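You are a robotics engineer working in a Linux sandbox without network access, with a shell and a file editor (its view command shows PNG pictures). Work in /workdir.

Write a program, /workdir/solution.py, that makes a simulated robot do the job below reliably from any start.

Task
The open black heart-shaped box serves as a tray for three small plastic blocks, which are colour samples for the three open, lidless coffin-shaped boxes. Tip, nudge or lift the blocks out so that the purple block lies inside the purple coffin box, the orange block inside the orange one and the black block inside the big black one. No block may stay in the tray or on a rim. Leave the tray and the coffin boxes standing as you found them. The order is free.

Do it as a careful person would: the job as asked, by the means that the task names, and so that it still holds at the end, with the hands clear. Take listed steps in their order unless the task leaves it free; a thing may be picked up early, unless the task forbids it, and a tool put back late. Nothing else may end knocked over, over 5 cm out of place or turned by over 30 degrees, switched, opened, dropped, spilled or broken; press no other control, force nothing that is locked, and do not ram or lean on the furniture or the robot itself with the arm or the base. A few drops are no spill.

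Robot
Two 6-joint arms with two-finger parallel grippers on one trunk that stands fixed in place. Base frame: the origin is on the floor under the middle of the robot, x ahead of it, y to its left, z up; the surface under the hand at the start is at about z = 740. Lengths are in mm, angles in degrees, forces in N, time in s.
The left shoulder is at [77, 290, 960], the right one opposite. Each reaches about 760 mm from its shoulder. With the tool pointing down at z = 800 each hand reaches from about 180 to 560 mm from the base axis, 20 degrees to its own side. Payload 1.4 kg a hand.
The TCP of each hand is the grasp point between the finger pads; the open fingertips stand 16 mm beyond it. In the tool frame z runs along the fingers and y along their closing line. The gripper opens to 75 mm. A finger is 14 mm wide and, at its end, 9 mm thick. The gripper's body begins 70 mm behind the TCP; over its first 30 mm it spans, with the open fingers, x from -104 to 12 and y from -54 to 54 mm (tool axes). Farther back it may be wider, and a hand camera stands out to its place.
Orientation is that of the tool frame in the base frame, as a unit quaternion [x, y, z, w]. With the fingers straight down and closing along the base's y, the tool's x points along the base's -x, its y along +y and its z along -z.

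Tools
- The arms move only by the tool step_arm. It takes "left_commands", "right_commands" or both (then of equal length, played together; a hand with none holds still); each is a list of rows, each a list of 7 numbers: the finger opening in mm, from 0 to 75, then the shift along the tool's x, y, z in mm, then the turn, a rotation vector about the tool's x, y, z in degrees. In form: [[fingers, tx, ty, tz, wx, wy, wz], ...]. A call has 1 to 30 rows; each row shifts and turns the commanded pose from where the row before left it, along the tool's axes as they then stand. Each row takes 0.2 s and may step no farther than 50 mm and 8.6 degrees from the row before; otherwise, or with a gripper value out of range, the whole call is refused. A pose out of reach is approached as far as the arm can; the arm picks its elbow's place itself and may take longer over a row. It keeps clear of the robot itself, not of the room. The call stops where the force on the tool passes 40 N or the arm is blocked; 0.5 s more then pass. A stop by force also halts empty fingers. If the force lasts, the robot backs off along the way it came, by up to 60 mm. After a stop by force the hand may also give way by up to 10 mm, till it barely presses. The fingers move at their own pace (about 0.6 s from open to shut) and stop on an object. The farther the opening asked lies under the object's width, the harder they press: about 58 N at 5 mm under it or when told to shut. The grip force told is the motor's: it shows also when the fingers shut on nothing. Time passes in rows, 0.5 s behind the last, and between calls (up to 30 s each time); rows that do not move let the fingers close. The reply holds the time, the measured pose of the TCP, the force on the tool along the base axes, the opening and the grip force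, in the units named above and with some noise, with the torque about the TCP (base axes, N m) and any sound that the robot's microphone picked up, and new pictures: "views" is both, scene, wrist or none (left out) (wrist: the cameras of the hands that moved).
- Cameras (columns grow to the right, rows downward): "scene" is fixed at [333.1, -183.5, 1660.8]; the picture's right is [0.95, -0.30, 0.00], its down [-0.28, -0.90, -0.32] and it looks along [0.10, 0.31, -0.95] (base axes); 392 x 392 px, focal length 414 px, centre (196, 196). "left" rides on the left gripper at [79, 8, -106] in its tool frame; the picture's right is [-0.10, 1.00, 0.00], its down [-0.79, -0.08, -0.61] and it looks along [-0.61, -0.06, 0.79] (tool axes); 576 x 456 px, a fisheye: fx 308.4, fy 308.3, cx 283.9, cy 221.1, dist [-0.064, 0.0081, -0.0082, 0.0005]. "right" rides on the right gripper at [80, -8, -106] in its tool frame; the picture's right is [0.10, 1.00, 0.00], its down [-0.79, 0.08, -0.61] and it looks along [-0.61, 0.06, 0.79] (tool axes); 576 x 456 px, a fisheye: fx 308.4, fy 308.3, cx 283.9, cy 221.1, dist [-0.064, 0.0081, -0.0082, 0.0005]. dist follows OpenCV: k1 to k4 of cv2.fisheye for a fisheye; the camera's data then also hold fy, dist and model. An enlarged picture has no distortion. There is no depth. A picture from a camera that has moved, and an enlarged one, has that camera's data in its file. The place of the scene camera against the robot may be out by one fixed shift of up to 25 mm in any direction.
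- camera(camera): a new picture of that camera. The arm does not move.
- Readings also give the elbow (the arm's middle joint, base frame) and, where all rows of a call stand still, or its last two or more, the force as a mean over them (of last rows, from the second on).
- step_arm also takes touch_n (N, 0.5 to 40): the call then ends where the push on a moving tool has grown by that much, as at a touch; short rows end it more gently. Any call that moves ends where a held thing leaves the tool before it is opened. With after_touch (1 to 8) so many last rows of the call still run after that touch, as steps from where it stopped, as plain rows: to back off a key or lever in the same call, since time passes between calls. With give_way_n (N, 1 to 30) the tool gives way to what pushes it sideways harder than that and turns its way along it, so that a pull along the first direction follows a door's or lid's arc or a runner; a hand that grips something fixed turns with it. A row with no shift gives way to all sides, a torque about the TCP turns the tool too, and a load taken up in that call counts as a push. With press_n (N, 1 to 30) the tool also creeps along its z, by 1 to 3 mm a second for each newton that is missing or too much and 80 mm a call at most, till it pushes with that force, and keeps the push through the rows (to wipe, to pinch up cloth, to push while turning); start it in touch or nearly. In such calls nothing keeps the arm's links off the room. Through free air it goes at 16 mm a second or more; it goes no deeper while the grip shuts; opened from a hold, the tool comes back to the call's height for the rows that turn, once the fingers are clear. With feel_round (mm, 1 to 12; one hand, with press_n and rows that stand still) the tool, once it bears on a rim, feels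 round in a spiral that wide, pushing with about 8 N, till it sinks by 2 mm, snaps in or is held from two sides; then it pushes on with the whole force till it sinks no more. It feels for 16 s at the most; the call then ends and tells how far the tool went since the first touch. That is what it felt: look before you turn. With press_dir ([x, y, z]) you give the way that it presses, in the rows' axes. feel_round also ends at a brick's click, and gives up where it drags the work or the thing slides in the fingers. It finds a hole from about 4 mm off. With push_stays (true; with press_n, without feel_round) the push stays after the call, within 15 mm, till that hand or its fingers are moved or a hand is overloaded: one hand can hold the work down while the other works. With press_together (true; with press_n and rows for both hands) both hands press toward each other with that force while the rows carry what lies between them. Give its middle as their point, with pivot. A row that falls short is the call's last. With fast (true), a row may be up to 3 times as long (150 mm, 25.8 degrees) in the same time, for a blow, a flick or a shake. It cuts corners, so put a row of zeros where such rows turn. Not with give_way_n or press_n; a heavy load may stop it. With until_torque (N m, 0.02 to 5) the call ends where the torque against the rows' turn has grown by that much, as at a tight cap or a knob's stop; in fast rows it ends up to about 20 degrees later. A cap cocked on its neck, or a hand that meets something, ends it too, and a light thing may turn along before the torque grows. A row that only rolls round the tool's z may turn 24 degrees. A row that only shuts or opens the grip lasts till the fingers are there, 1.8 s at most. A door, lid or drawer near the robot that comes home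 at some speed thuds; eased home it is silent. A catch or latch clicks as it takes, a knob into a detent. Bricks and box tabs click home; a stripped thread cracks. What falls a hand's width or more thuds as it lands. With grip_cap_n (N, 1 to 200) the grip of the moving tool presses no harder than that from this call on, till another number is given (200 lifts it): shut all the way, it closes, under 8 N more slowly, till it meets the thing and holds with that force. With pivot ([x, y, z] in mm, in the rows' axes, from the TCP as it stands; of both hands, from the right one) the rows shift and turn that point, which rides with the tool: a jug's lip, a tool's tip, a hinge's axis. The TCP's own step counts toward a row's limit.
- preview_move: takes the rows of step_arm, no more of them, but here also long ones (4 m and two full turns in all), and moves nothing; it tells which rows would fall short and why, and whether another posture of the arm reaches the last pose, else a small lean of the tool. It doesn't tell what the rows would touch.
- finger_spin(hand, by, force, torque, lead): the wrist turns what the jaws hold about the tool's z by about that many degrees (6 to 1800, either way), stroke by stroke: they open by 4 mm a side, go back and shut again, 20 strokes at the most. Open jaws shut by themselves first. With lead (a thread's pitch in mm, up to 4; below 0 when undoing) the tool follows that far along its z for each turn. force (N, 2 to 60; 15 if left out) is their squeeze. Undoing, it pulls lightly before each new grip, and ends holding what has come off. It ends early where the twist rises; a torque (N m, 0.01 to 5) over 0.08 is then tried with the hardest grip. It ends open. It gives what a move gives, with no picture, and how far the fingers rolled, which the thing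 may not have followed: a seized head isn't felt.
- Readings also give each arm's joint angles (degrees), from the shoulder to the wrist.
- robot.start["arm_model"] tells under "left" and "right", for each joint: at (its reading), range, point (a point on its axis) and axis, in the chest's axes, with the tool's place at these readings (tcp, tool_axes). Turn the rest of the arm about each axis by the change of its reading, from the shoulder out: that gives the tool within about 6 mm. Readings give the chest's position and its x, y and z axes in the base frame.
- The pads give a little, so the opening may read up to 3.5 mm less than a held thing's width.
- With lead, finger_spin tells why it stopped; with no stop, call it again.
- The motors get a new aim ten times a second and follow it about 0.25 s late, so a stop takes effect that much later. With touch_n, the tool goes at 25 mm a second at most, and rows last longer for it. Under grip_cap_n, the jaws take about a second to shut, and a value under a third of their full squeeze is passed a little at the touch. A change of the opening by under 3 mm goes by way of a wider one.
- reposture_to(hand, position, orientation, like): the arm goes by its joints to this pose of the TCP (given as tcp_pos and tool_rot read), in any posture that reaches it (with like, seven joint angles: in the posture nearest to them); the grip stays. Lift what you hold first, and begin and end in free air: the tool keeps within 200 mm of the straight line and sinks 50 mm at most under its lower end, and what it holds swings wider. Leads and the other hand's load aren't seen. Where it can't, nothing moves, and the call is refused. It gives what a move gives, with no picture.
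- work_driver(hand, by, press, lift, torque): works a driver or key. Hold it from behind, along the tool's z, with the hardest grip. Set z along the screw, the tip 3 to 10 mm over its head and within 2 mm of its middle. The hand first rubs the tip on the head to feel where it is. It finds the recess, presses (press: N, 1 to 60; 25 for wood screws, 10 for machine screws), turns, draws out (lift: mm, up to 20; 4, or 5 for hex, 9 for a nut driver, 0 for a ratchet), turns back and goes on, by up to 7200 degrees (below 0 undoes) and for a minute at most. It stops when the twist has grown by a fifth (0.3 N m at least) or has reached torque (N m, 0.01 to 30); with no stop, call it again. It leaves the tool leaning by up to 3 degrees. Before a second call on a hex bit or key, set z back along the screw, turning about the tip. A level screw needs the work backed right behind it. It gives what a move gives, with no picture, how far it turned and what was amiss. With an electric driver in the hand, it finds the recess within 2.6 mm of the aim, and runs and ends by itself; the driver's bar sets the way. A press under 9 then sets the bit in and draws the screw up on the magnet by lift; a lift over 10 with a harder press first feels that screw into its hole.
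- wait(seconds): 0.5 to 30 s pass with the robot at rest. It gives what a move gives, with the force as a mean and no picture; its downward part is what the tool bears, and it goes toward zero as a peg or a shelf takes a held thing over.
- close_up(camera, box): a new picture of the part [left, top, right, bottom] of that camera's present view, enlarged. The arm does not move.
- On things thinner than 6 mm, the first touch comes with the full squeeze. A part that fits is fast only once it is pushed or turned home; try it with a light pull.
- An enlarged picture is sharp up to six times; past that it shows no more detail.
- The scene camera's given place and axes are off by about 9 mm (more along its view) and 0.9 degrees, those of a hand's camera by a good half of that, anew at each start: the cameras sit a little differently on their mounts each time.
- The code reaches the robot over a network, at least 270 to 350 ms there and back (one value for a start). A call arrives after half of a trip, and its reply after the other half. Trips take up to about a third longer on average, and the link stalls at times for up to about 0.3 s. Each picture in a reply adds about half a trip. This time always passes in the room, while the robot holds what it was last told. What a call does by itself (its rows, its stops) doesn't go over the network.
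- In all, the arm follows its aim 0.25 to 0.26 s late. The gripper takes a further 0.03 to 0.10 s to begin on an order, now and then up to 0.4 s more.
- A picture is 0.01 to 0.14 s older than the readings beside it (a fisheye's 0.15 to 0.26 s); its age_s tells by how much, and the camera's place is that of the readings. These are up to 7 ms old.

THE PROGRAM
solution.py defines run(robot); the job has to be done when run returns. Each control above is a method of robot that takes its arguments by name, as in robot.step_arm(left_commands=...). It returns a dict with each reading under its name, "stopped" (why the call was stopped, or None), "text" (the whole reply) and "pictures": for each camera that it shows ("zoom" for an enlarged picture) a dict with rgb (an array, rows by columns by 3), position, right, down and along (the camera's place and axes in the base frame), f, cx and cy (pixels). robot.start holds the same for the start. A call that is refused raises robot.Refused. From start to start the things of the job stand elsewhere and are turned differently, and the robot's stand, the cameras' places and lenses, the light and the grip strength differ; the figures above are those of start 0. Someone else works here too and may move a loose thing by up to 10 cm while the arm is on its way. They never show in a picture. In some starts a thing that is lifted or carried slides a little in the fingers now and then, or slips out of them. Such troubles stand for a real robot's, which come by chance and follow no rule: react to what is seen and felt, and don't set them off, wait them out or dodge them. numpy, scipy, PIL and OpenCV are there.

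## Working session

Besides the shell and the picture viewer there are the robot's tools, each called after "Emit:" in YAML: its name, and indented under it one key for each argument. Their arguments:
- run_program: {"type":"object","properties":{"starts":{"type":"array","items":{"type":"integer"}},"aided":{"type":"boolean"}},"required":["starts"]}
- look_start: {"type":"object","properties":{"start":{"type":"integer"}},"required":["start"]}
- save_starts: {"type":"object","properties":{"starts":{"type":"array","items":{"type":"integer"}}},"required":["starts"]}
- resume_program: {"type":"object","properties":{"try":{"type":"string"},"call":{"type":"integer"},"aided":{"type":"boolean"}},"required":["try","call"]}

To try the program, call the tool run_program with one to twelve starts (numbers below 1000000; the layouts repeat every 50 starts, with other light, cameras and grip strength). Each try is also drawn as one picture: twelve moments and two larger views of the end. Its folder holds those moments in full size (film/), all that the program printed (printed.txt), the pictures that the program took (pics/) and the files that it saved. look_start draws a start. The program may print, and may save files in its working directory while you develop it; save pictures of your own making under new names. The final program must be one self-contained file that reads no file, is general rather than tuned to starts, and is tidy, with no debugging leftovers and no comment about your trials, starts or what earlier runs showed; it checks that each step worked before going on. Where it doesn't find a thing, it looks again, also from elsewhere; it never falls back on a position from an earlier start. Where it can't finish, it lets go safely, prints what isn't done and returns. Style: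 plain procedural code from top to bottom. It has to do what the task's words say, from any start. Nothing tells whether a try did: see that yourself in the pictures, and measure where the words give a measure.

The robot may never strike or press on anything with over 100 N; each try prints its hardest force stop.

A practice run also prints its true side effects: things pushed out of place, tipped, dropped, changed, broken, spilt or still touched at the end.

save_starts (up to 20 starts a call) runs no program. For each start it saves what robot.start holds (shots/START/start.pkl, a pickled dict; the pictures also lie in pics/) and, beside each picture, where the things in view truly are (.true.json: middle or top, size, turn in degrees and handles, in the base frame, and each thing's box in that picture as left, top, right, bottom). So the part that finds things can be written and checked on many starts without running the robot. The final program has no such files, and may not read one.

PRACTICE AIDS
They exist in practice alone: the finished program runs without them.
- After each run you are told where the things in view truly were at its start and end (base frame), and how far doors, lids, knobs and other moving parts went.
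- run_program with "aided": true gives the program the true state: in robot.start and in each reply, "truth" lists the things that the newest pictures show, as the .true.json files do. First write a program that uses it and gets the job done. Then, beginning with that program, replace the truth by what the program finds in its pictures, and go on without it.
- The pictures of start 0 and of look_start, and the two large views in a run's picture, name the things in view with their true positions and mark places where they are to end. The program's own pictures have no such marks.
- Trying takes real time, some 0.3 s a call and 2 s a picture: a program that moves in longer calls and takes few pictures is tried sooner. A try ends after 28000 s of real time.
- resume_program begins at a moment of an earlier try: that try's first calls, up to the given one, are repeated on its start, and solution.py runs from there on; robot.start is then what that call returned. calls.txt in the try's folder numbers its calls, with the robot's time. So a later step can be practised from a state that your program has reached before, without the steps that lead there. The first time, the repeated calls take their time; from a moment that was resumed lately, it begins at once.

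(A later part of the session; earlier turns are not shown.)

```bash
cd /workdir/dev; cat src/c_plan.py src/d_move.py
```

```text
# ---------------------------------------------------------------- planning

def forward(model, joints):
    """Tool positions, tool axes and Jacobians for rows of joint angles."""
    turn, shift = np.tile(model["chest_axes"], (len(joints), 1, 1)), model["chest"]
    axes, points = [], []
    for k, j in enumerate(JOINTS):
        axis, point = unit(np.array(model["axis"][j])), np.array(model["point"][j])
        axes.append(turn @ axis)
        points.append(turn @ point + shift)
        turn = turn @ rot(np.outer(joints[:, k] - np.radians(model["at"][j]), axis))
        shift = points[-1] - turn @ point
    position = turn @ model["tcp"] + shift
    axes, points = np.stack(axes, 2), np.stack(points, 2)
    jac = np.concatenate([np.cross(axes, position[..., None] - points, axis=1), axes], 1)
    return position, turn @ np.transpose(model["tool_axes"]), jac


def inverse(model, positions, axes, seed, margin):
    """Joint angles for rows of tool poses, what is left of each pose's error, and the Jacobians."""
    low, high = np.radians(np.array(model["range"])[JOINTS].T + [[margin], [-margin]])
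    low[2] = max(low[2], np.radians(3 * margin))        # keeps the elbow bent
    joints = np.tile(seed, (len(positions), 1))
    weights = np.array([1, 1, 1, 100, 100, 100])
    for _ in range(16):
        position, frame, jac = forward(model, joints)
        miss = np.hstack([positions - position, rotvec(axes @ frame.transpose(0, 2, 1))])
        slope = (jac * weights[:, None]).transpose(0, 2, 1)
        pull = (slope @ (miss * weights)[..., None])[..., 0]
        loose = ~((joints <= low) & (pull < 0) | (joints >= high) & (pull > 0))
        slope = slope * loose[..., None]
        normal = slope @ slope.transpose(0, 2, 1) + 50 * np.eye(6)
        step = np.linalg.solve(normal, (pull * loose)[..., None])[..., 0]
        if np.abs(step).max() < 2e-4:
            break
        step /= np.maximum(np.abs(step).max(1, keepdims=True) / 0.4, 1)
        joints = np.clip(joints + step, low, high)
    return joints, miss, jac


def shortfall(hand, positions, axes):
    """By about how many mm the arm misses each pose of the map if it keeps off its limits."""
    seed = np.radians(hand["model"]["at"])[JOINTS]
    _, miss, _ = inverse(hand["model"], positions - hand["shift"], hand["turn"].T @ axes, seed, 6)
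    return np.maximum(norm(miss * [1, 1, 1, 100, 100, 100]) - 0.3, 0)


def finger_outline():
    """Points on the finger that stands on the tool's +y side, with the gripper shut."""
    points = []
    for z in (16, 11, 8, 5.5, 3, 0, -3, -6, -10, -15, -20, -27, -34, -42, -55, -70):
        back, behind, ahead = (np.interp(-z, -FINGER[:, 0], FINGER[:, k]) for k in (1, 2, 3))
        points += [*np.linspace((back, behind, z), (FINGER_FRONT, ahead, z), 3),
                   *np.linspace((back, 0, z), (FINGER_FRONT, 0, z), 4 if z > 5 else 2)]
    return np.array(points)


FINGER_POINTS = finger_outline()
PAD_POINTS = np.array([(x, 0, z) for x in range(-11, 7, 2) for z in range(15, 2, -2) if x > z - 22])
WRIST_POINTS = np.array([*product((-104, -46, 12), (-54, 0, 54), (-70, -100)),      # body
                         *product((72, 102), (-24, 24), (-98, -132))], float)       # camera


def both_fingers(points, widths):
    """Points of one finger, on both fingers at each of the openings."""
    one = points + np.multiply.outer(widths, [[0, 0.5, 0]])
    return np.concatenate([one, one * [1, -1, 1]], -2)


def turned(points, axes):
    return points @ np.swapaxes(axes, -1, -2)


def raised(positions, axes):
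    """The tool positions, raised till fingertips and camera are at the carrying height."""
    lowest = turned(np.vstack([both_fingers(FINGER_POINTS[:7], 20), WRIST_POINTS]), axes)[..., 2].min(-1)
    return positions + np.multiply.outer(np.maximum(CARRY - lowest - positions[..., 2], 0), [0, 0, 1])


def side_room(thing, points, holder):
    """Sideways distance of points from a thing's walls; they are to stay within the holder."""
    gap = outside(thing, points)
    return -gap - WALL if thing.get("name", "") == holder else gap


def best_pose(hand, judge, low, high):
    """Searches the settings between low and high for the cheapest pose that the arm reaches.

    judge turns rows of settings into costs, tool positions, tool axes and openings.
    """
    rng = np.random.default_rng(0)
    settings = rng.uniform(low, high, (700, len(low)))
    for stage in range(9):
        costs, positions, axes, widths = judge(settings)
        above = raised(positions, axes)
        short = shortfall(hand, positions, axes) + shortfall(hand, above, axes)
        order = np.argsort(costs + short + 3 * (short > 0))[:25]
        if stage == 2 and short[order].min() > 10:
            return None
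        jitter = rng.normal(size=(200, len(low))) * (0.7 * settings[order].std(0) + 0.01 * (high - low))
        settings = np.vstack([settings[order], np.clip(settings[rng.choice(order, 200)] + jitter, low, high)])
    k = order[short[order] == 0][:1]
    if not len(k):
        return None
    return dict(cost=costs[k[0]], position=positions[k[0]], axes=axes[k[0]], width=float(widths[k[0]]),
                above=above[k[0]])


def judge_grasps(block, things, now, quarter, settings):
    """Rates grasps by the room round the fingers and by the pads' hold on the block.

    A row of settings holds heading, lean and sideways lean (degrees), the shifts along and across
    the block, the fingertips' height and how much wider than the block the fingers stand.
    """
    span, length = block["size"][1 - quarter % 2], block["size"][quarter % 2]
    heading = block["pose"][2] + quarter * np.pi / 2
    axes = tool_axes(settings[:, :3] + [np.degrees(heading), 0, 0])
    widths = span + settings[:, 6]
    fingers = turned(both_fingers(FINGER_POINTS, widths), axes)
    top = block["base"] + block["height"]
    positions = np.column_stack([
        block["pose"][:2] + settings[:, 3:5] @ rot2(heading).T - (axes @ [1, 0, 11])[:, :2],
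        max(block["base"], top - 13) + settings[:, 5] - fingers[..., 2].min(1)])
    points = positions[:, None] + np.concatenate([fingers, turned(WRIST_POINTS, axes)], 1)
    room = points[:, -len(WRIST_POINTS):, 2].min(1) - CLUTTER + 5
    for thing in (block, *things):
        beside = side_room(thing, points, block["holder"])
        over = points[..., 2] - thing["base"] - thing["height"]
        gap = np.where(np.minimum(beside, over) > 0, np.hypot(beside, over), np.maximum(beside, over))
        room = np.minimum(room, gap.min(1))
    pads = positions[:, None] + turned(both_fingers(PAD_POINTS, span), axes)
    along = (pads[..., :2] - block["pose"][:2]) @ rot2(heading)[:, 0]
    touching = ramp(np.abs(along), length / 2 + 1, length / 2 - 1) * ramp(pads[..., 2], top + 1, top - 1)
    area = 4 * touching.reshape(len(pads), 2, -1).sum(2).min(1)
    costs = (-np.minimum(room, 7) + 150 / (area + 5) + 30 * ramp(area, 20, 0) + 0.04 * span
             + ((settings[:, [0, 1, 2, 3]] - [0, 15, 0, 0]) / [20, 30, 12, 12]) ** 2 @ np.ones(4)
             + 0.02 * settings[:, 6] + 0.5 * norm(rotvec(axes @ now.T)))
    return costs, positions, axes, widths


def plan_grasp(hand, block, things, now):
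    """The best grasp of the block, with the block's corners in the tool frame as "held"; or None."""
    low, high = np.array([(-22, -15, -14, -14, -3.5, 1, 7), (22, 50, 14, 14, 3.5, 3.5, 20)])
    plans = [(best_pose(hand, partial(judge_grasps, block, things, now, quarter), low, high), quarter)
             for quarter in range(4)]
    plans = [(plan, quarter) for plan, quarter in plans if plan and plan["cost"] < 10]
    if not plans:
        return None
    plan, quarter = min(plans, key=lambda item: item[0]["cost"])
    middle = np.array([*block["pose"][:2], block["base"] + block["height"] / 2])
    middle = (middle - plan["position"]) @ plan["axes"] * [1, 0, 1]
    up = unit(plan["axes"][2] * [1, 0, 1])
    sides = (np.cross(up, [0, 1, 0]) * block["size"][quarter % 2],
             (0, block["size"][1 - quarter % 2], 0), up * block["height"])
    return dict(plan, held=middle + np.array(list(product((-0.5, 0.5), repeat=3))) @ sides)


def judge_releases(held, box, things, now, heading, settings):
    """Rates releases by how far the block falls and how well it lies within the box's walls.

    A row of settings holds heading, lean and sideways lean (degrees) and the place in the box.
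    """
    axes = tool_axes(settings[:, :3] + [heading, 0, 0])
    width = np.ptp(held[:, 1]) + 8
    shape = turned(np.vstack([held, both_fingers(FINGER_POINTS, width), WRIST_POINTS]), axes)
    xy = box["pose"][:2] + settings[:, 3:] @ rot2(box["pose"][2]).T - shape[:, :8, :2].mean(1)
    points = xy[:, None] + shape[..., :2]
    level = np.full(points.shape[:2], FLOOR + 5)
    level[:, -len(WRIST_POINTS):] = CLUTTER
    for thing in things:
        beside = np.maximum(side_room(thing, points, box["name"]), 0)
        over = thing["base"] + thing["height"] + np.sqrt(np.maximum(6 ** 2 - beside ** 2, 0))
        level = np.where(beside < 6, np.maximum(level, over), level)
    positions = np.column_stack([xy, (level - shape[..., 2]).max(1)])
    fall = positions[:, 2] + shape[:, :8, 2].min(1) - FLOOR
    room = side_room(box, points[:, :8], box["name"]).min(1)
    costs = (0.12 * fall - 0.5 * np.minimum(room, 14) + 4 * np.maximum(5 - room, 0)
             + ((settings[:, 1:3] - [20, 0]) / [35, 14]) ** 2 @ np.ones(2) + 1.5 * norm(rotvec(axes @ now.T)))
    return costs, positions, axes, np.full(len(costs), width)


def plan_release(hand, held, box, things, now):
    """The best pose in which to let go of the held block over or in the box, or None."""
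    way = box["pose"][:2] - hand["model"]["point"][0][:2]
    judge = partial(judge_releases, held, box, things, now, np.degrees(np.arctan2(way[1], way[0])))
    plan = best_pose(hand, judge, np.array([-70, 0, -25, -25, -45]), np.array([70, 70, 25, 25, 45]))
    return plan if plan and plan["cost"] < 16 else None


# ---------------------------------------------------------------- moving

def call(world, control, **arguments):
    """Calls the robot and keeps its newest readings."""
    reply = getattr(world["robot"], control)(**arguments)
    world["readings"].update(reply)
    return reply


def read_pose(world, hand):
    readings, side = world["readings"], hand["side"]
    return (np.array(readings[side + "_tcp_pos"]),
            Rotation.from_quat(readings[side + "_tool_rot"]).as_matrix())


def true_pose(world, hand):
    """Where the tool is in the map, by the readings and the last look."""
    position, axes = read_pose(world, hand)
    return position + hand["shift"], hand["turn"] @ axes


def opening(world, hand):
    return world["readings"][hand["side"] + "_gripper_width"]


def holds_block(world, hand):
    return hand["fingers"] == 0 and 4 < opening(world, hand) < 31


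def set_fingers(world, hand, width):
    hand["fingers"] = float(width)
    rows = [[hand["fingers"], 0, 0, 0, 0, 0, 0]] * 6
    call(world, "step_arm", grip_cap_n=GRIP_FORCE, **{hand["side"] + "_commands": rows})


def steer(world, hand, position, axes, pace):
    """Moves straight toward a pose of the readings, leading each joint by its friction lag.

    Returns whether the move ran to its end.
    """
    start, frame = read_pose(world, hand)
    turn = rotvec(axes @ frame.T)
    count = int(max(norm(position - start) / pace, np.degrees(norm(turn)) * 5 / pace)) + 1
    shares = np.linspace(0, 1, count + 1)[:, None]
    positions, frames = start + shares * (position - start), rot(shares * turn) @ frame
    seed = np.radians(world["readings"][hand["side"] + "_joint angles"])[JOINTS]
    joints, miss, jac = inverse(hand["model"], positions, frames, seed, 2.5)
    aim, aim_axes = hand["aim"]
    lag = np.linalg.lstsq(jac[0], np.r_[aim - start, rotvec(aim_axes @ frame.T)], rcond=None)[0]
    rows = []
    for k in range(1, count + 1):
        step = joints[k] - joints[k - 1]
        lead = np.sign(step) * np.clip(np.sign(step) * lag, 0.8 * JOINT_LAG, 3 * JOINT_LAG)
        lag = np.where(np.abs(step) > np.radians(0.05), lead, lag)
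        ahead = jac[k] @ lag - miss[k]
        shift = positions[k] + ahead[:3] - aim
        twist = rotvec(aim_axes.T @ rot(ahead[3:]) @ frames[k])
        parts = int(max(norm(shift) / 40, np.degrees(norm(twist)) / 8)) + 1
        for _ in range(parts):
            rows.append([hand["fingers"], *(shift @ aim_axes / parts).tolist(),
                         *np.degrees(twist / parts).tolist()])
            aim, aim_axes = aim + shift / parts, aim_axes @ rot(twist / parts)
    hand["aim"], hand["parked"] = (aim, aim_axes), False
    for first in range(0, len(rows), 30):
        reply = call(world, "step_arm", **{hand["side"] + "_commands": rows[first:first + 30]})
        if reply["stopped"]:
            hand["aim"] = read_pose(world, hand)
            return False
    return True


def move(world, hand, position, axes, within=4.0, pace=25.0):
    """Brings the tool to a pose in the map; returns whether it got there.

    It does not push on where something holds the tool up.
    """
    position, axes = position - hand["shift"], hand["turn"].T @ axes
    held_up = 0
    for _ in range(5):
        if not steer(world, hand, position, axes, pace):
            return False
        error = read_pose(world, hand)[0] - position
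        held_up = held_up + 1 if error[2] > 4 and position[2] + hand["shift"][2] < CARRY else 0
        if norm(error) < within or held_up == 2:
            break
    return norm(error) < within + 3


def rise(world, hand):
    """Lifts the hand straight up to the carrying height."""
    position, axes = true_pose(world, hand)
    above = raised(position, axes)
    return above[2] - position[2] < 8 or move(world, hand, above, axes, pace=12)


def travel(world, hand, position, axes):
    pace = 16 if holds_block(world, hand) else 25
    return rise(world, hand) and move(world, hand, position, axes, pace=pace)


def park(world, hand):
    """Takes the hand up and aside, out of the scene camera's and the other hand's way."""
    if hand["parked"]:
        return
    sign = SIDES[hand["side"]]
    position, axes = np.array([320.0, sign * 330, 1010]), tool_axes([sign * 5, 15, 0])
    rise(world, hand)
    here, frame = read_pose(world, hand)
    if here[2] < TABLE + 180:
        steer(world, hand, np.array([*(0.7 * here[:2] + 0.3 * position[:2]), TABLE + 200]), frame, 25)
    try:
        call(world, "reposture_to", hand=hand["side"], position=position.tolist(),
             orientation=Rotation.from_matrix(axes).as_quat().tolist())
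        hand["aim"] = (position, axes)
    except world["robot"].Refused:
        steer(world, hand, position, axes, 25)
    hand["parked"] = True
```

```bash
cd /workdir/dev; cat src/e_job.py src/z_dbg.py
```

```text
# ---------------------------------------------------------------- looking

def raw_view(world, camera, part=None):
    """A new picture, or that part of it enlarged; a hand's camera is given in the tool frame."""
    if part is None:
        view = make_view(call(world, "camera", camera=camera)["pictures"][camera])
    else:
        view = make_view(call(world, "close_up", camera=camera, box=part)["pictures"]["zoom"])
    if camera == "scene":
        return view
    position, axes = read_pose(world, world["hands"][camera])
    return moved_view(view, axes.T, -axes.T @ position)


def take_view(world, camera, part=None):
    """A new picture with its camera placed in the map."""
    view = raw_view(world, camera, part)
    if camera == "scene":
        return moved_view(view, np.eye(3), [0, 0, world["scene_lift"]])
    hand = world["hands"][camera]
    position, axes = true_pose(world, hand)
    view = moved_view(moved_view(view, *hand["mount"]), axes, position)
    mask_hand(view, position, axes, opening(world, hand))
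    return view


def part_around(view, points):
    """The square part of the picture that shows those points."""
    uv, size = project(view, points), np.array(view["free"].shape[::-1])
    half = int(np.clip(np.ptp(uv, axis=0).max() / 2, 28, size.min() / 2))
    middle = np.clip((uv.min(0) + uv.max(0)) / 2, half, size - half).astype(int)
    return [*(middle - half).tolist(), *(middle + half).tolist()]


def close_up(world, camera, view, spot, radius):
    points = [(*(spot + rot2(a)[:, 0] * radius), z) for a, z in product(range(7), (TABLE, TABLE + 40))]
    return take_view(world, camera, part_around(view, np.array(points)))


def map_box(world, box):
    """Enters the box in the map; the blocks in it move along."""
    old = world["boxes"].get(box["name"], box)
    for block in world["blocks"].values():
        if block["holder"] == box["name"]:
            xy = carried_along(old, box, block["pose"])
            block["pose"] = np.array([*xy, block["pose"][2] + box["pose"][2] - old["pose"][2]])
    world["boxes"][box["name"]] = box


def seek_box(world, camera, view, name):
    """Searches the view for the box and maps it; returns a close-up fitted to it, or None."""
    boxes = world["boxes"]
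    others = [box for box in boxes.values() if box["name"] != name]
    if name in boxes:
        centre, radius = boxes[name]["pose"][:2], 140
    else:
        centre, radius = boxes["tray"]["pose"][:2] if "tray" in boxes else WORKPLACE, 330
    sway = (0.01, 0.01, 15) if camera == "scene" else (1, 1, 4)
    tried = []
    for pose in silhouettes(view, name, centre, radius, np.radians(np.arange(0, 360, 15))):
        if len(tried) == 5 or any(norm(pose[:2] - spot) < 25 for spot in tried):
            continue
        tried.append(pose[:2])
        zoom = close_up(world, camera, view, pose[:2], 85)
        score, box, correction = match_box(zoom, name, pose[:2], others, sway)
        if score > BOX_SEEN:
            map_box(world, box)
            if camera == "scene":
                world["scene_lift"] += correction[1][2]
            return moved_view(zoom, *correction)
    return None


def find_block(world, view, colour, spot, radius, on_table):
    """The likeliest block near the spot: in a box, on a rim or, if asked for, on the table."""
    boxes = list(world["boxes"].values())
    found = [dict(score=0.0)]
    for box in sorted(boxes, key=lambda box: outside(box, spot)):
        if outside(box, spot) < min(radius, 20):
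            found.append(match_block(view, colour, boxes, spot, radius, FLOOR, box))
            if found[-1]["score"] > 0.8:
                return found[-1]
            block = match_block(view, colour, boxes, spot, radius, TABLE + box["height"])
            if block["score"] and abs(outside(box, block["pose"]) + WALL / 2) < 7:
                found.append(block)
    if on_table:
        block = match_block(view, colour, boxes, spot, radius, TABLE)
        if block["score"] and all(outside(box, block["pose"]) > 3 for box in boxes):
            found.append(block)
    return max(found, key=lambda block: block["score"])


def survey(world):
    """Parks both hands and maps the boxes and blocks that the scene camera shows."""
    for hand in world["hands"].values():
        park(world, hand)
    view = take_view(world, "scene")
    earlier = world.setdefault("first_view", view)
    zooms = {name: seek_box(world, "scene", view, name) for name in BOXES}
    view = dict(view, eye=next((zoom["eye"] for zoom in zooms.values() if zoom), view["eye"]))
    world["blocks"], strays = {}, None
    for colour in COLOURS:
        best = dict(score=BLOCK_SEEN)
        for name in sorted(BOXES, key=lambda name: name != (colour if colour in world["placed"] else "tray")):
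            if zooms[name] and best["score"] < 0.8:
                block = find_block(world, zooms[name], colour, world["boxes"][name]["pose"][:2], 66, False)
                best = max(best, block, key=lambda block: block["score"])
        if best["score"] < 0.8 and "tray" in world["boxes"]:
            if strays is None:
                spots = changed_spots(view, earlier, world["boxes"]["tray"]["pose"][:2], 330)
                spots = [spot for spot in spots
                         if all(outside(box, spot) > 0 for box in world["boxes"].values())]
                strays = [(spot, close_up(world, "scene", view, spot, 40)) for spot in spots[:6]]
            for spot, zoom in strays:
                block = find_block(world, zoom, colour, spot, 20, True)
                best = max(best, block, key=lambda block: block["score"])
        if "pose" in best:
            world["blocks"][colour] = best
            (world["placed"].add if best["holder"] == colour else world["placed"].discard)(colour)


def calibrate(world, hand):
    """Finds how the camera sits on the hand from a close-up of the open fingertips."""
    set_fingers(world, hand, 75)
    tips = fingertips(opening(world, hand))
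    part = part_around(raw_view(world, hand["side"]), tips["edges"][:, :3] * [1, 1.35, 1])
    view = raw_view(world, hand["side"], part)
    mount = fit(view, [tips], [], np.zeros(3), (0.4, 5, 5), [(0.001, 0.001)], 14, 200)
    if support(moved_view(view, *mount), tips, []) > 0.7:
        hand["mount"], hand["calibrated"] = mount, True


def align(world, hand):
    """Corrects the hand's pose and the map by a picture; returns it and the boxes it confirms."""
    view = take_view(world, hand["side"])
    position = true_pose(world, hand)[0]
    boxes = sorted(world["boxes"].values(), key=lambda box: outside(box, position))
    if not boxes:
        return view, []
    sway, play, radius = ((1.5, 5, 5), (1.5, 1), 30) if hand["aligned"] else ((3, 12, 12), (4, 2), 70)
    plays = [(6, 3)] + [play] * (len(boxes) - 1)
    best = (0.0, [], None)
    for anchor in [None, *boxes]:
        slide = np.zeros(3)
        if anchor is not None:
            poses = silhouettes(view, anchor["name"], anchor["pose"][:2], radius, anchor["pose"][2:])
            if not poses:
                continue
            slide[:2] = anchor["pose"][:2] - poses[0][:2]
        trial = [dict(box) for box in boxes]
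        turn, shift = fit(moved_view(view, np.eye(3), slide), trial, trial, position + slide,
                          sway, plays, 16, 150)
        correction = (turn, turn @ slide + shift)
        scores = [support(moved_view(view, *correction), box, trial) for box in trial]
        seen = [box for box, score in zip(trial, scores) if score > BOX_SEEN]
        if seen and sum(scores) > best[0]:
            best = (sum(scores), seen, correction)
        if len(seen) >= 2 and scores[0] > 0.75:
            break
    _, seen, correction = best
    if seen:
        hand["shift"] = hand["shift"] + correction[0] @ position + correction[1] - position
        hand["turn"], hand["aligned"] = correction[0] @ hand["turn"], True
        view = moved_view(view, *correction)
    for box in seen:
        map_box(world, box)
    return view, [box["name"] for box in seen]


def look(world, hand, name):
    """Aligns the hand and finds the named box (None: any) again; returns the view, or None."""
    view, seen = align(world, hand)
    if name is not None and name not in seen and seek_box(world, hand["side"], view, name):
        view, seen = align(world, hand)
    return view if name in seen or (seen and name is None) else None


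def look_down_on(world, hand, spot, swing, height):
    """Takes the hand over the spot, as upright as it can, turned by swing degrees."""
    way = spot - hand["model"]["point"][0][:2]
    heading = np.degrees(np.arctan2(way[1], way[0])) + swing
    options = list(product((0, 40, 80, 120, 160), range(10, 45, 5)))
    positions = np.array([[*(spot - back * unit(way)), TABLE + height] for back, _ in options])
    frames = tool_axes([(heading, pitch, 0) for _, pitch in options])
    fits = np.flatnonzero(shortfall(hand, positions, frames) == 0)
    return len(fits) > 0 and travel(world, hand, positions[fits[0]], frames[fits[0]])


def take_up(world, hand):
    """Makes this the working hand: parks the other, calibrates its camera and aligns it."""
    for other in world["hands"].values():
        if other is not hand:
            park(world, other)
    for swing in (0, -30, 30):
        if hand["calibrated"] and hand["aligned"]:
            break
        spot = world["boxes"]["tray"]["pose"][:2] if "tray" in world["boxes"] else WORKPLACE
        if look_down_on(world, hand, spot, swing, 160):
            if not hand["calibrated"]:
                calibrate(world, hand)
            view, _ = align(world, hand)
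            for name in BOXES:
                if name not in world["boxes"]:
                    seek_box(world, hand["side"], view, name)
    return hand["aligned"]


def spot_block(world, hand, colour, spot, radius, holder):
    """Looks for the block near the spot with the hand's camera and maps it if it is there."""
    anchor = world["boxes"].get(holder)
    view = look(world, hand, holder)
    if view is None:
        return False
    if anchor is not None:
        spot = carried_along(anchor, world["boxes"][holder], spot)
    zoom = close_up(world, hand["side"], view, spot, max(radius, 45))
    block = find_block(world, zoom, colour, spot, radius, holder is None)
    if block["score"] > BLOCK_SEEN:
        world["blocks"][colour] = block
    return block["score"] > BLOCK_SEEN


def search_by_hand(world, hand, colour):
    """Looks into each box from several sides for a block that the scene camera does not show."""
    for swing, name in product((0, -60, 60), dict.fromkeys(("tray", colour, *BOXES))):
        if name in world["boxes"]:
            spot = world["boxes"][name]["pose"][:2]
            if look_down_on(world, hand, spot, swing, 120) and spot_block(world, hand, colour, spot, 66, name):
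                return True
    return False


# ---------------------------------------------------------------- the job

def obstacles(world, colour):
    return [*world["boxes"].values(), *(b for c, b in world["blocks"].items() if c != colour)]


def stands_over(world, hand, plan):
    position, axes = true_pose(world, hand)
    return norm(position - plan["above"]) < 20 and norm(rotvec(axes @ plan["axes"].T)) < 0.3


def lower(world, hand, plan, name, stops, within):
    """Comes straight down to the planned pose in the named box (None: outside the boxes).

    At each of the stops (mm over the pose) a picture tells where the tool and the box truly are.
    Returns whether the tool has got there.
    """
    anchor, position = world["boxes"].get(name), plan["position"]
    move(world, hand, plan["above"], plan["axes"], within=2.5)
    for height in (*stops, 0, 0):
        move(world, hand, position + [0, 0, height], plan["axes"], within=0.7 * within, pace=8)
        _, seen = align(world, hand)
        if anchor is not None:
            if name not in seen:
                return False
            position = np.r_[carried_along(anchor, world["boxes"][name], plan["position"]), position[2]]
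        error = true_pose(world, hand)[0] - position - [0, 0, height]
        if norm(error[:2]) > 9 or error[2] > 6:
            return False
        if height == 0 and np.abs(error).max() < within:
            return True
        if height > 0 and norm(error[:2]) > 0.7 * within:
            move(world, hand, position + [0, 0, height], plan["axes"], within=0.7 * within, pace=8)
    return np.abs(error).max() < within + 2


def pick(world, hand, colour, grasp):
    """Grasps and lifts the block; returns its corners in the tool frame, or None."""
    for _ in range(3):
        block, hand["fingers"] = world["blocks"][colour], grasp["width"]
        if not travel(world, hand, grasp["above"], grasp["axes"]):
            return None
        if not spot_block(world, hand, colour, block["pose"][:2], 25, block["holder"]):
            return None
        block = world["blocks"][colour]
        grasp = plan_grasp(hand, block, obstacles(world, colour), true_pose(world, hand)[1])
        if grasp is None:
            return None
        if stands_over(world, hand, grasp):
            break
    set_fingers(world, hand, grasp["width"])
    if not lower(world, hand, grasp, block["holder"], [15], 2.5):
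        return None
    set_fingers(world, hand, 0)
    if not holds_block(world, hand):
        set_fingers(world, hand, grasp["width"])
        return None
    del world["blocks"][colour]
    rise(world, hand)
    return grasp["held"] if holds_block(world, hand) else None


def put(world, hand, held, name):
    """Carries the held block into the named box and lets go; returns whether it did."""
    looked = False
    for _ in range(8):
        if not holds_block(world, hand):
            return False
        release = plan_release(hand, held, world["boxes"][name], obstacles(world, None),
                               true_pose(world, hand)[1])
        if release is None:
            return False
        if looked and stands_over(world, hand, release):
            if lower(world, hand, release, name, [], 4) and holds_block(world, hand):
                set_fingers(world, hand, release["width"])
                rise(world, hand)
                return True
            looked = False
        elif travel(world, hand, release["above"], release["axes"]):
            looked = look(world, hand, name) is not None
            if not looked and look_down_on(world, hand, world["boxes"]["tray"]["pose"][:2], 0, 110):
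                if look(world, hand, name) is None:
                    return False
    return False


def transfer(world, colour):
    """Moves one block into its box, with the first hand that can; returns whether it did."""
    for hand in world["hands"].values():
        if not take_up(world, hand) or "tray" not in world["boxes"] or colour not in world["boxes"]:
            continue
        if colour not in world["blocks"] and not search_by_hand(world, hand, colour):
            continue
        if world["blocks"][colour]["holder"] == colour:
            return True
        things, axes = obstacles(world, colour), true_pose(world, hand)[1]
        grasp = plan_grasp(hand, world["blocks"][colour], things, axes)
        if grasp and plan_release(hand, grasp["held"], world["boxes"][colour], things, axes):
            held = pick(world, hand, colour, grasp)
            if held is None:
                return False
            if put(world, hand, held, colour):
                return True
            if holds_block(world, hand) and not put(world, hand, held, "tray"):
                set_down(world, hand)
            return False
    return False


def set_down(world, hand):
    """Lets go of a held block just over the rims, above where the tray was last seen."""
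    if holds_block(world, hand):
        look_down_on(world, hand, world["boxes"]["tray"]["pose"][:2], 0, CARRY - TABLE + 16)
        set_fingers(world, hand, 40)


def make_hand(start, side):
    model = dict(start["arm_model"][side], chest=np.array(start["chest position"]),
                 chest_axes=np.transpose(start["chest axes"]))
    aim = (np.array(start[side + "_tcp_pos"]), Rotation.from_quat(start[side + "_tool_rot"]).as_matrix())
    return dict(side=side, model=model, aim=aim, fingers=75.0, parked=False, shift=np.zeros(3),
                turn=np.eye(3), aligned=False, mount=(np.eye(3), np.zeros(3)), calibrated=False)


def run(robot):
    world = dict(robot=robot, readings=dict(robot.start), boxes={}, blocks={}, placed=set(), scene_lift=0.0,
                 hands={side: make_hand(robot.start, side) for side in SIDES})
    failures = dict.fromkeys(COLOURS, 0)
    while True:
        survey(world)
        todo = [colour for colour in COLOURS if colour not in world["placed"] and failures[colour] < 6]
        if not todo:
            break
        for colour in sorted(todo, key=failures.get):
            failures[colour] += 1
            if not transfer(world, colour):
                break
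            world["placed"].add(colour)
    for colour in COLOURS:
        if colour not in world["placed"]:
            print(f"Not done: the {colour} block is not in its coffin box.")
        elif colour in world["blocks"]:
            print(f"The {colour} block is seen in its coffin box.")
        else:
            print(f"The {colour} block was let go inside its coffin box and is seen nowhere else.")


# ======== development logging
import pickle as _pk, time as _time, traceback as _tb
np.set_printoptions(precision=1, suppress=True, linewidth=200)
_LOG = []; _W = {}
class _Proxy:
    def __init__(s, r): s._r = r; s.start = r.start; s.Refused = r.Refused
    def __getattr__(s, k):
        def f(**a):
            o = getattr(s._r, k)(**a); _LOG.append((k, a, o))
            if o.get('stopped'): _p('STOP', k, o['stopped'][:150])
            return o
        return f
_LINES = []
def _p(*a):
    t = _W['w']['readings'].get('clock', 0) if _W else 0
    _LINES.append('%d|%.0f ' % (len(_LOG), t) + ' '.join(str(x) for x in a))
    if _W.get('echo'): print(_LINES[-1])
def _pose(b): return '(%.0f %.0f %.0f)' % (*b['pose'][:2], np.degrees(b['pose'][2]) % 360)
def _ang(R):
    e = Rotation.from_matrix(R @ np.diag([-1., 1, -1])).as_euler('ZYX', degrees=True); return '[%.0f %.0f %.0f]' % (e[0], -e[1], e[2])
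def _wrap(name, show):
    f = globals()[name]
    def g(*a, **k):
        t = _time.process_time(); n = len(_LOG)
        if a and isinstance(a[0], dict) and 'robot' in a[0]: _W['w'] = a[0]
        _W['pre' + name] = (a[1]['shift'].copy(), a[1]['turn'].copy()) if name == 'align' else n
        o = f(*a, **k); s = show(o, *a, **k)
        if s: _p(name, s, '%.1fs' % (_time.process_time() - t))
        return o
    globals()[name] = g
_sup = support; _SC = []
def support(v, t, b):
    s = _sup(v, t, b); _SC.append('%s%.2f' % (t.get('name', 'f')[0], s)); return s
def _sc():
    s = ' '.join(_SC[-20:]); _SC.clear(); return s
_wrap('seek_box', lambda o, w, c, v, n: '%s %s %s lift %.0f | %s' % (c, n, _pose(w['boxes'][n]) if o else 'NONE', w['scene_lift'], _sc()))
_wrap('find_block', lambda o, w, v, c, s, r, t: '%s near %s %.2f %s' % (c, s, o['score'], '%s h%d z%d %s' % (o['holder'], o['height'], o['base'], _pose(o)) if 'pose' in o else ''))
_wrap('calibrate', lambda o, w, h: '%s %s %s %s' % (h['calibrated'], h['mount'][1], np.degrees(rotvec(h['mount'][0])), _sc()))
_wrap('align', lambda o, w, h: '%s d%s by%s r%s at%s | %s' % (h['side'][0], h['shift'], h['shift'] - _W['prealign'][0], np.degrees(rotvec(h['turn'])), true_pose(w, h)[0], _sc()))
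def _room(o, b, things):
    p = o['position'] + both_fingers(FINGER_POINTS, o['width']) @ o['axes'].T; r = []
    for t in (b, *things):
        s = side_room(t, p, b['holder']); v = p[:, 2] - t['base'] - t['height']; r.append(np.where(np.minimum(s, v) > 0, np.hypot(s, v), np.maximum(s, v)).min())
    return 'room %.1f %.1f tip %.1f held %s cost %.1f' % (r[0], min(r[1:]), p[:, 2].min() - b['base'], o['held'].mean(0)[::2], o['cost'])
_wrap('plan_grasp', lambda o, h, b, t, n: '%s %s w%.0f %s' % (o['position'], _ang(o['axes']), o['width'], _room(o, b, t)) if o else 'NONE')
_wrap('plan_release', lambda o, h, held, *a: '%s %s cost %.1f fall %.0f' % (o['position'], _ang(o['axes']), o['cost'], o['position'][2] + (held @ o['axes'][2]).min() - FLOOR) if o else 'NONE')
_wrap('move', lambda o, w, h, p, R, **k: '%s %s n%d err%s %.1fdeg F%s' % ('' if o else 'FAIL', p, len(_LOG) - _W['premove'], true_pose(w, h)[0] - p, np.degrees(norm(rotvec(true_pose(w, h)[1] @ R.T))), np.round(w['readings'][h['side'] + '_force'])))
_wrap('set_fingers', lambda o, w, h, x: '%.0f -> %.1f' % (x, opening(w, h)))
for _n in ('lower', 'put', 'transfer', 'search_by_hand'): _wrap(_n, lambda o, *a: '%s %s' % ('OK' if o else 'FAILED', [x for x in a if isinstance(x, str)]))
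_wrap('pick', lambda o, *a: '%s %s' % ('OK' if o is not None else 'FAILED', a[2]))
_wrap('survey', lambda o, w: str(sorted(w['placed'])))
_run = run
def run(robot):
    try: _run(_Proxy(robot))
    except Exception: _LINES.append(_tb.format_exc()); raise
    finally:
        open('trace.txt', 'w').write('\n'.join(_LINES) + '\n'); _pk.dump((robot.start, _LOG), open('log.pkl', 'wb'))
        print('fails:', [l.split(' ', 1)[1][:30] for l in _LINES if 'FAILED' in l or 'STOP' in l][:8])
```

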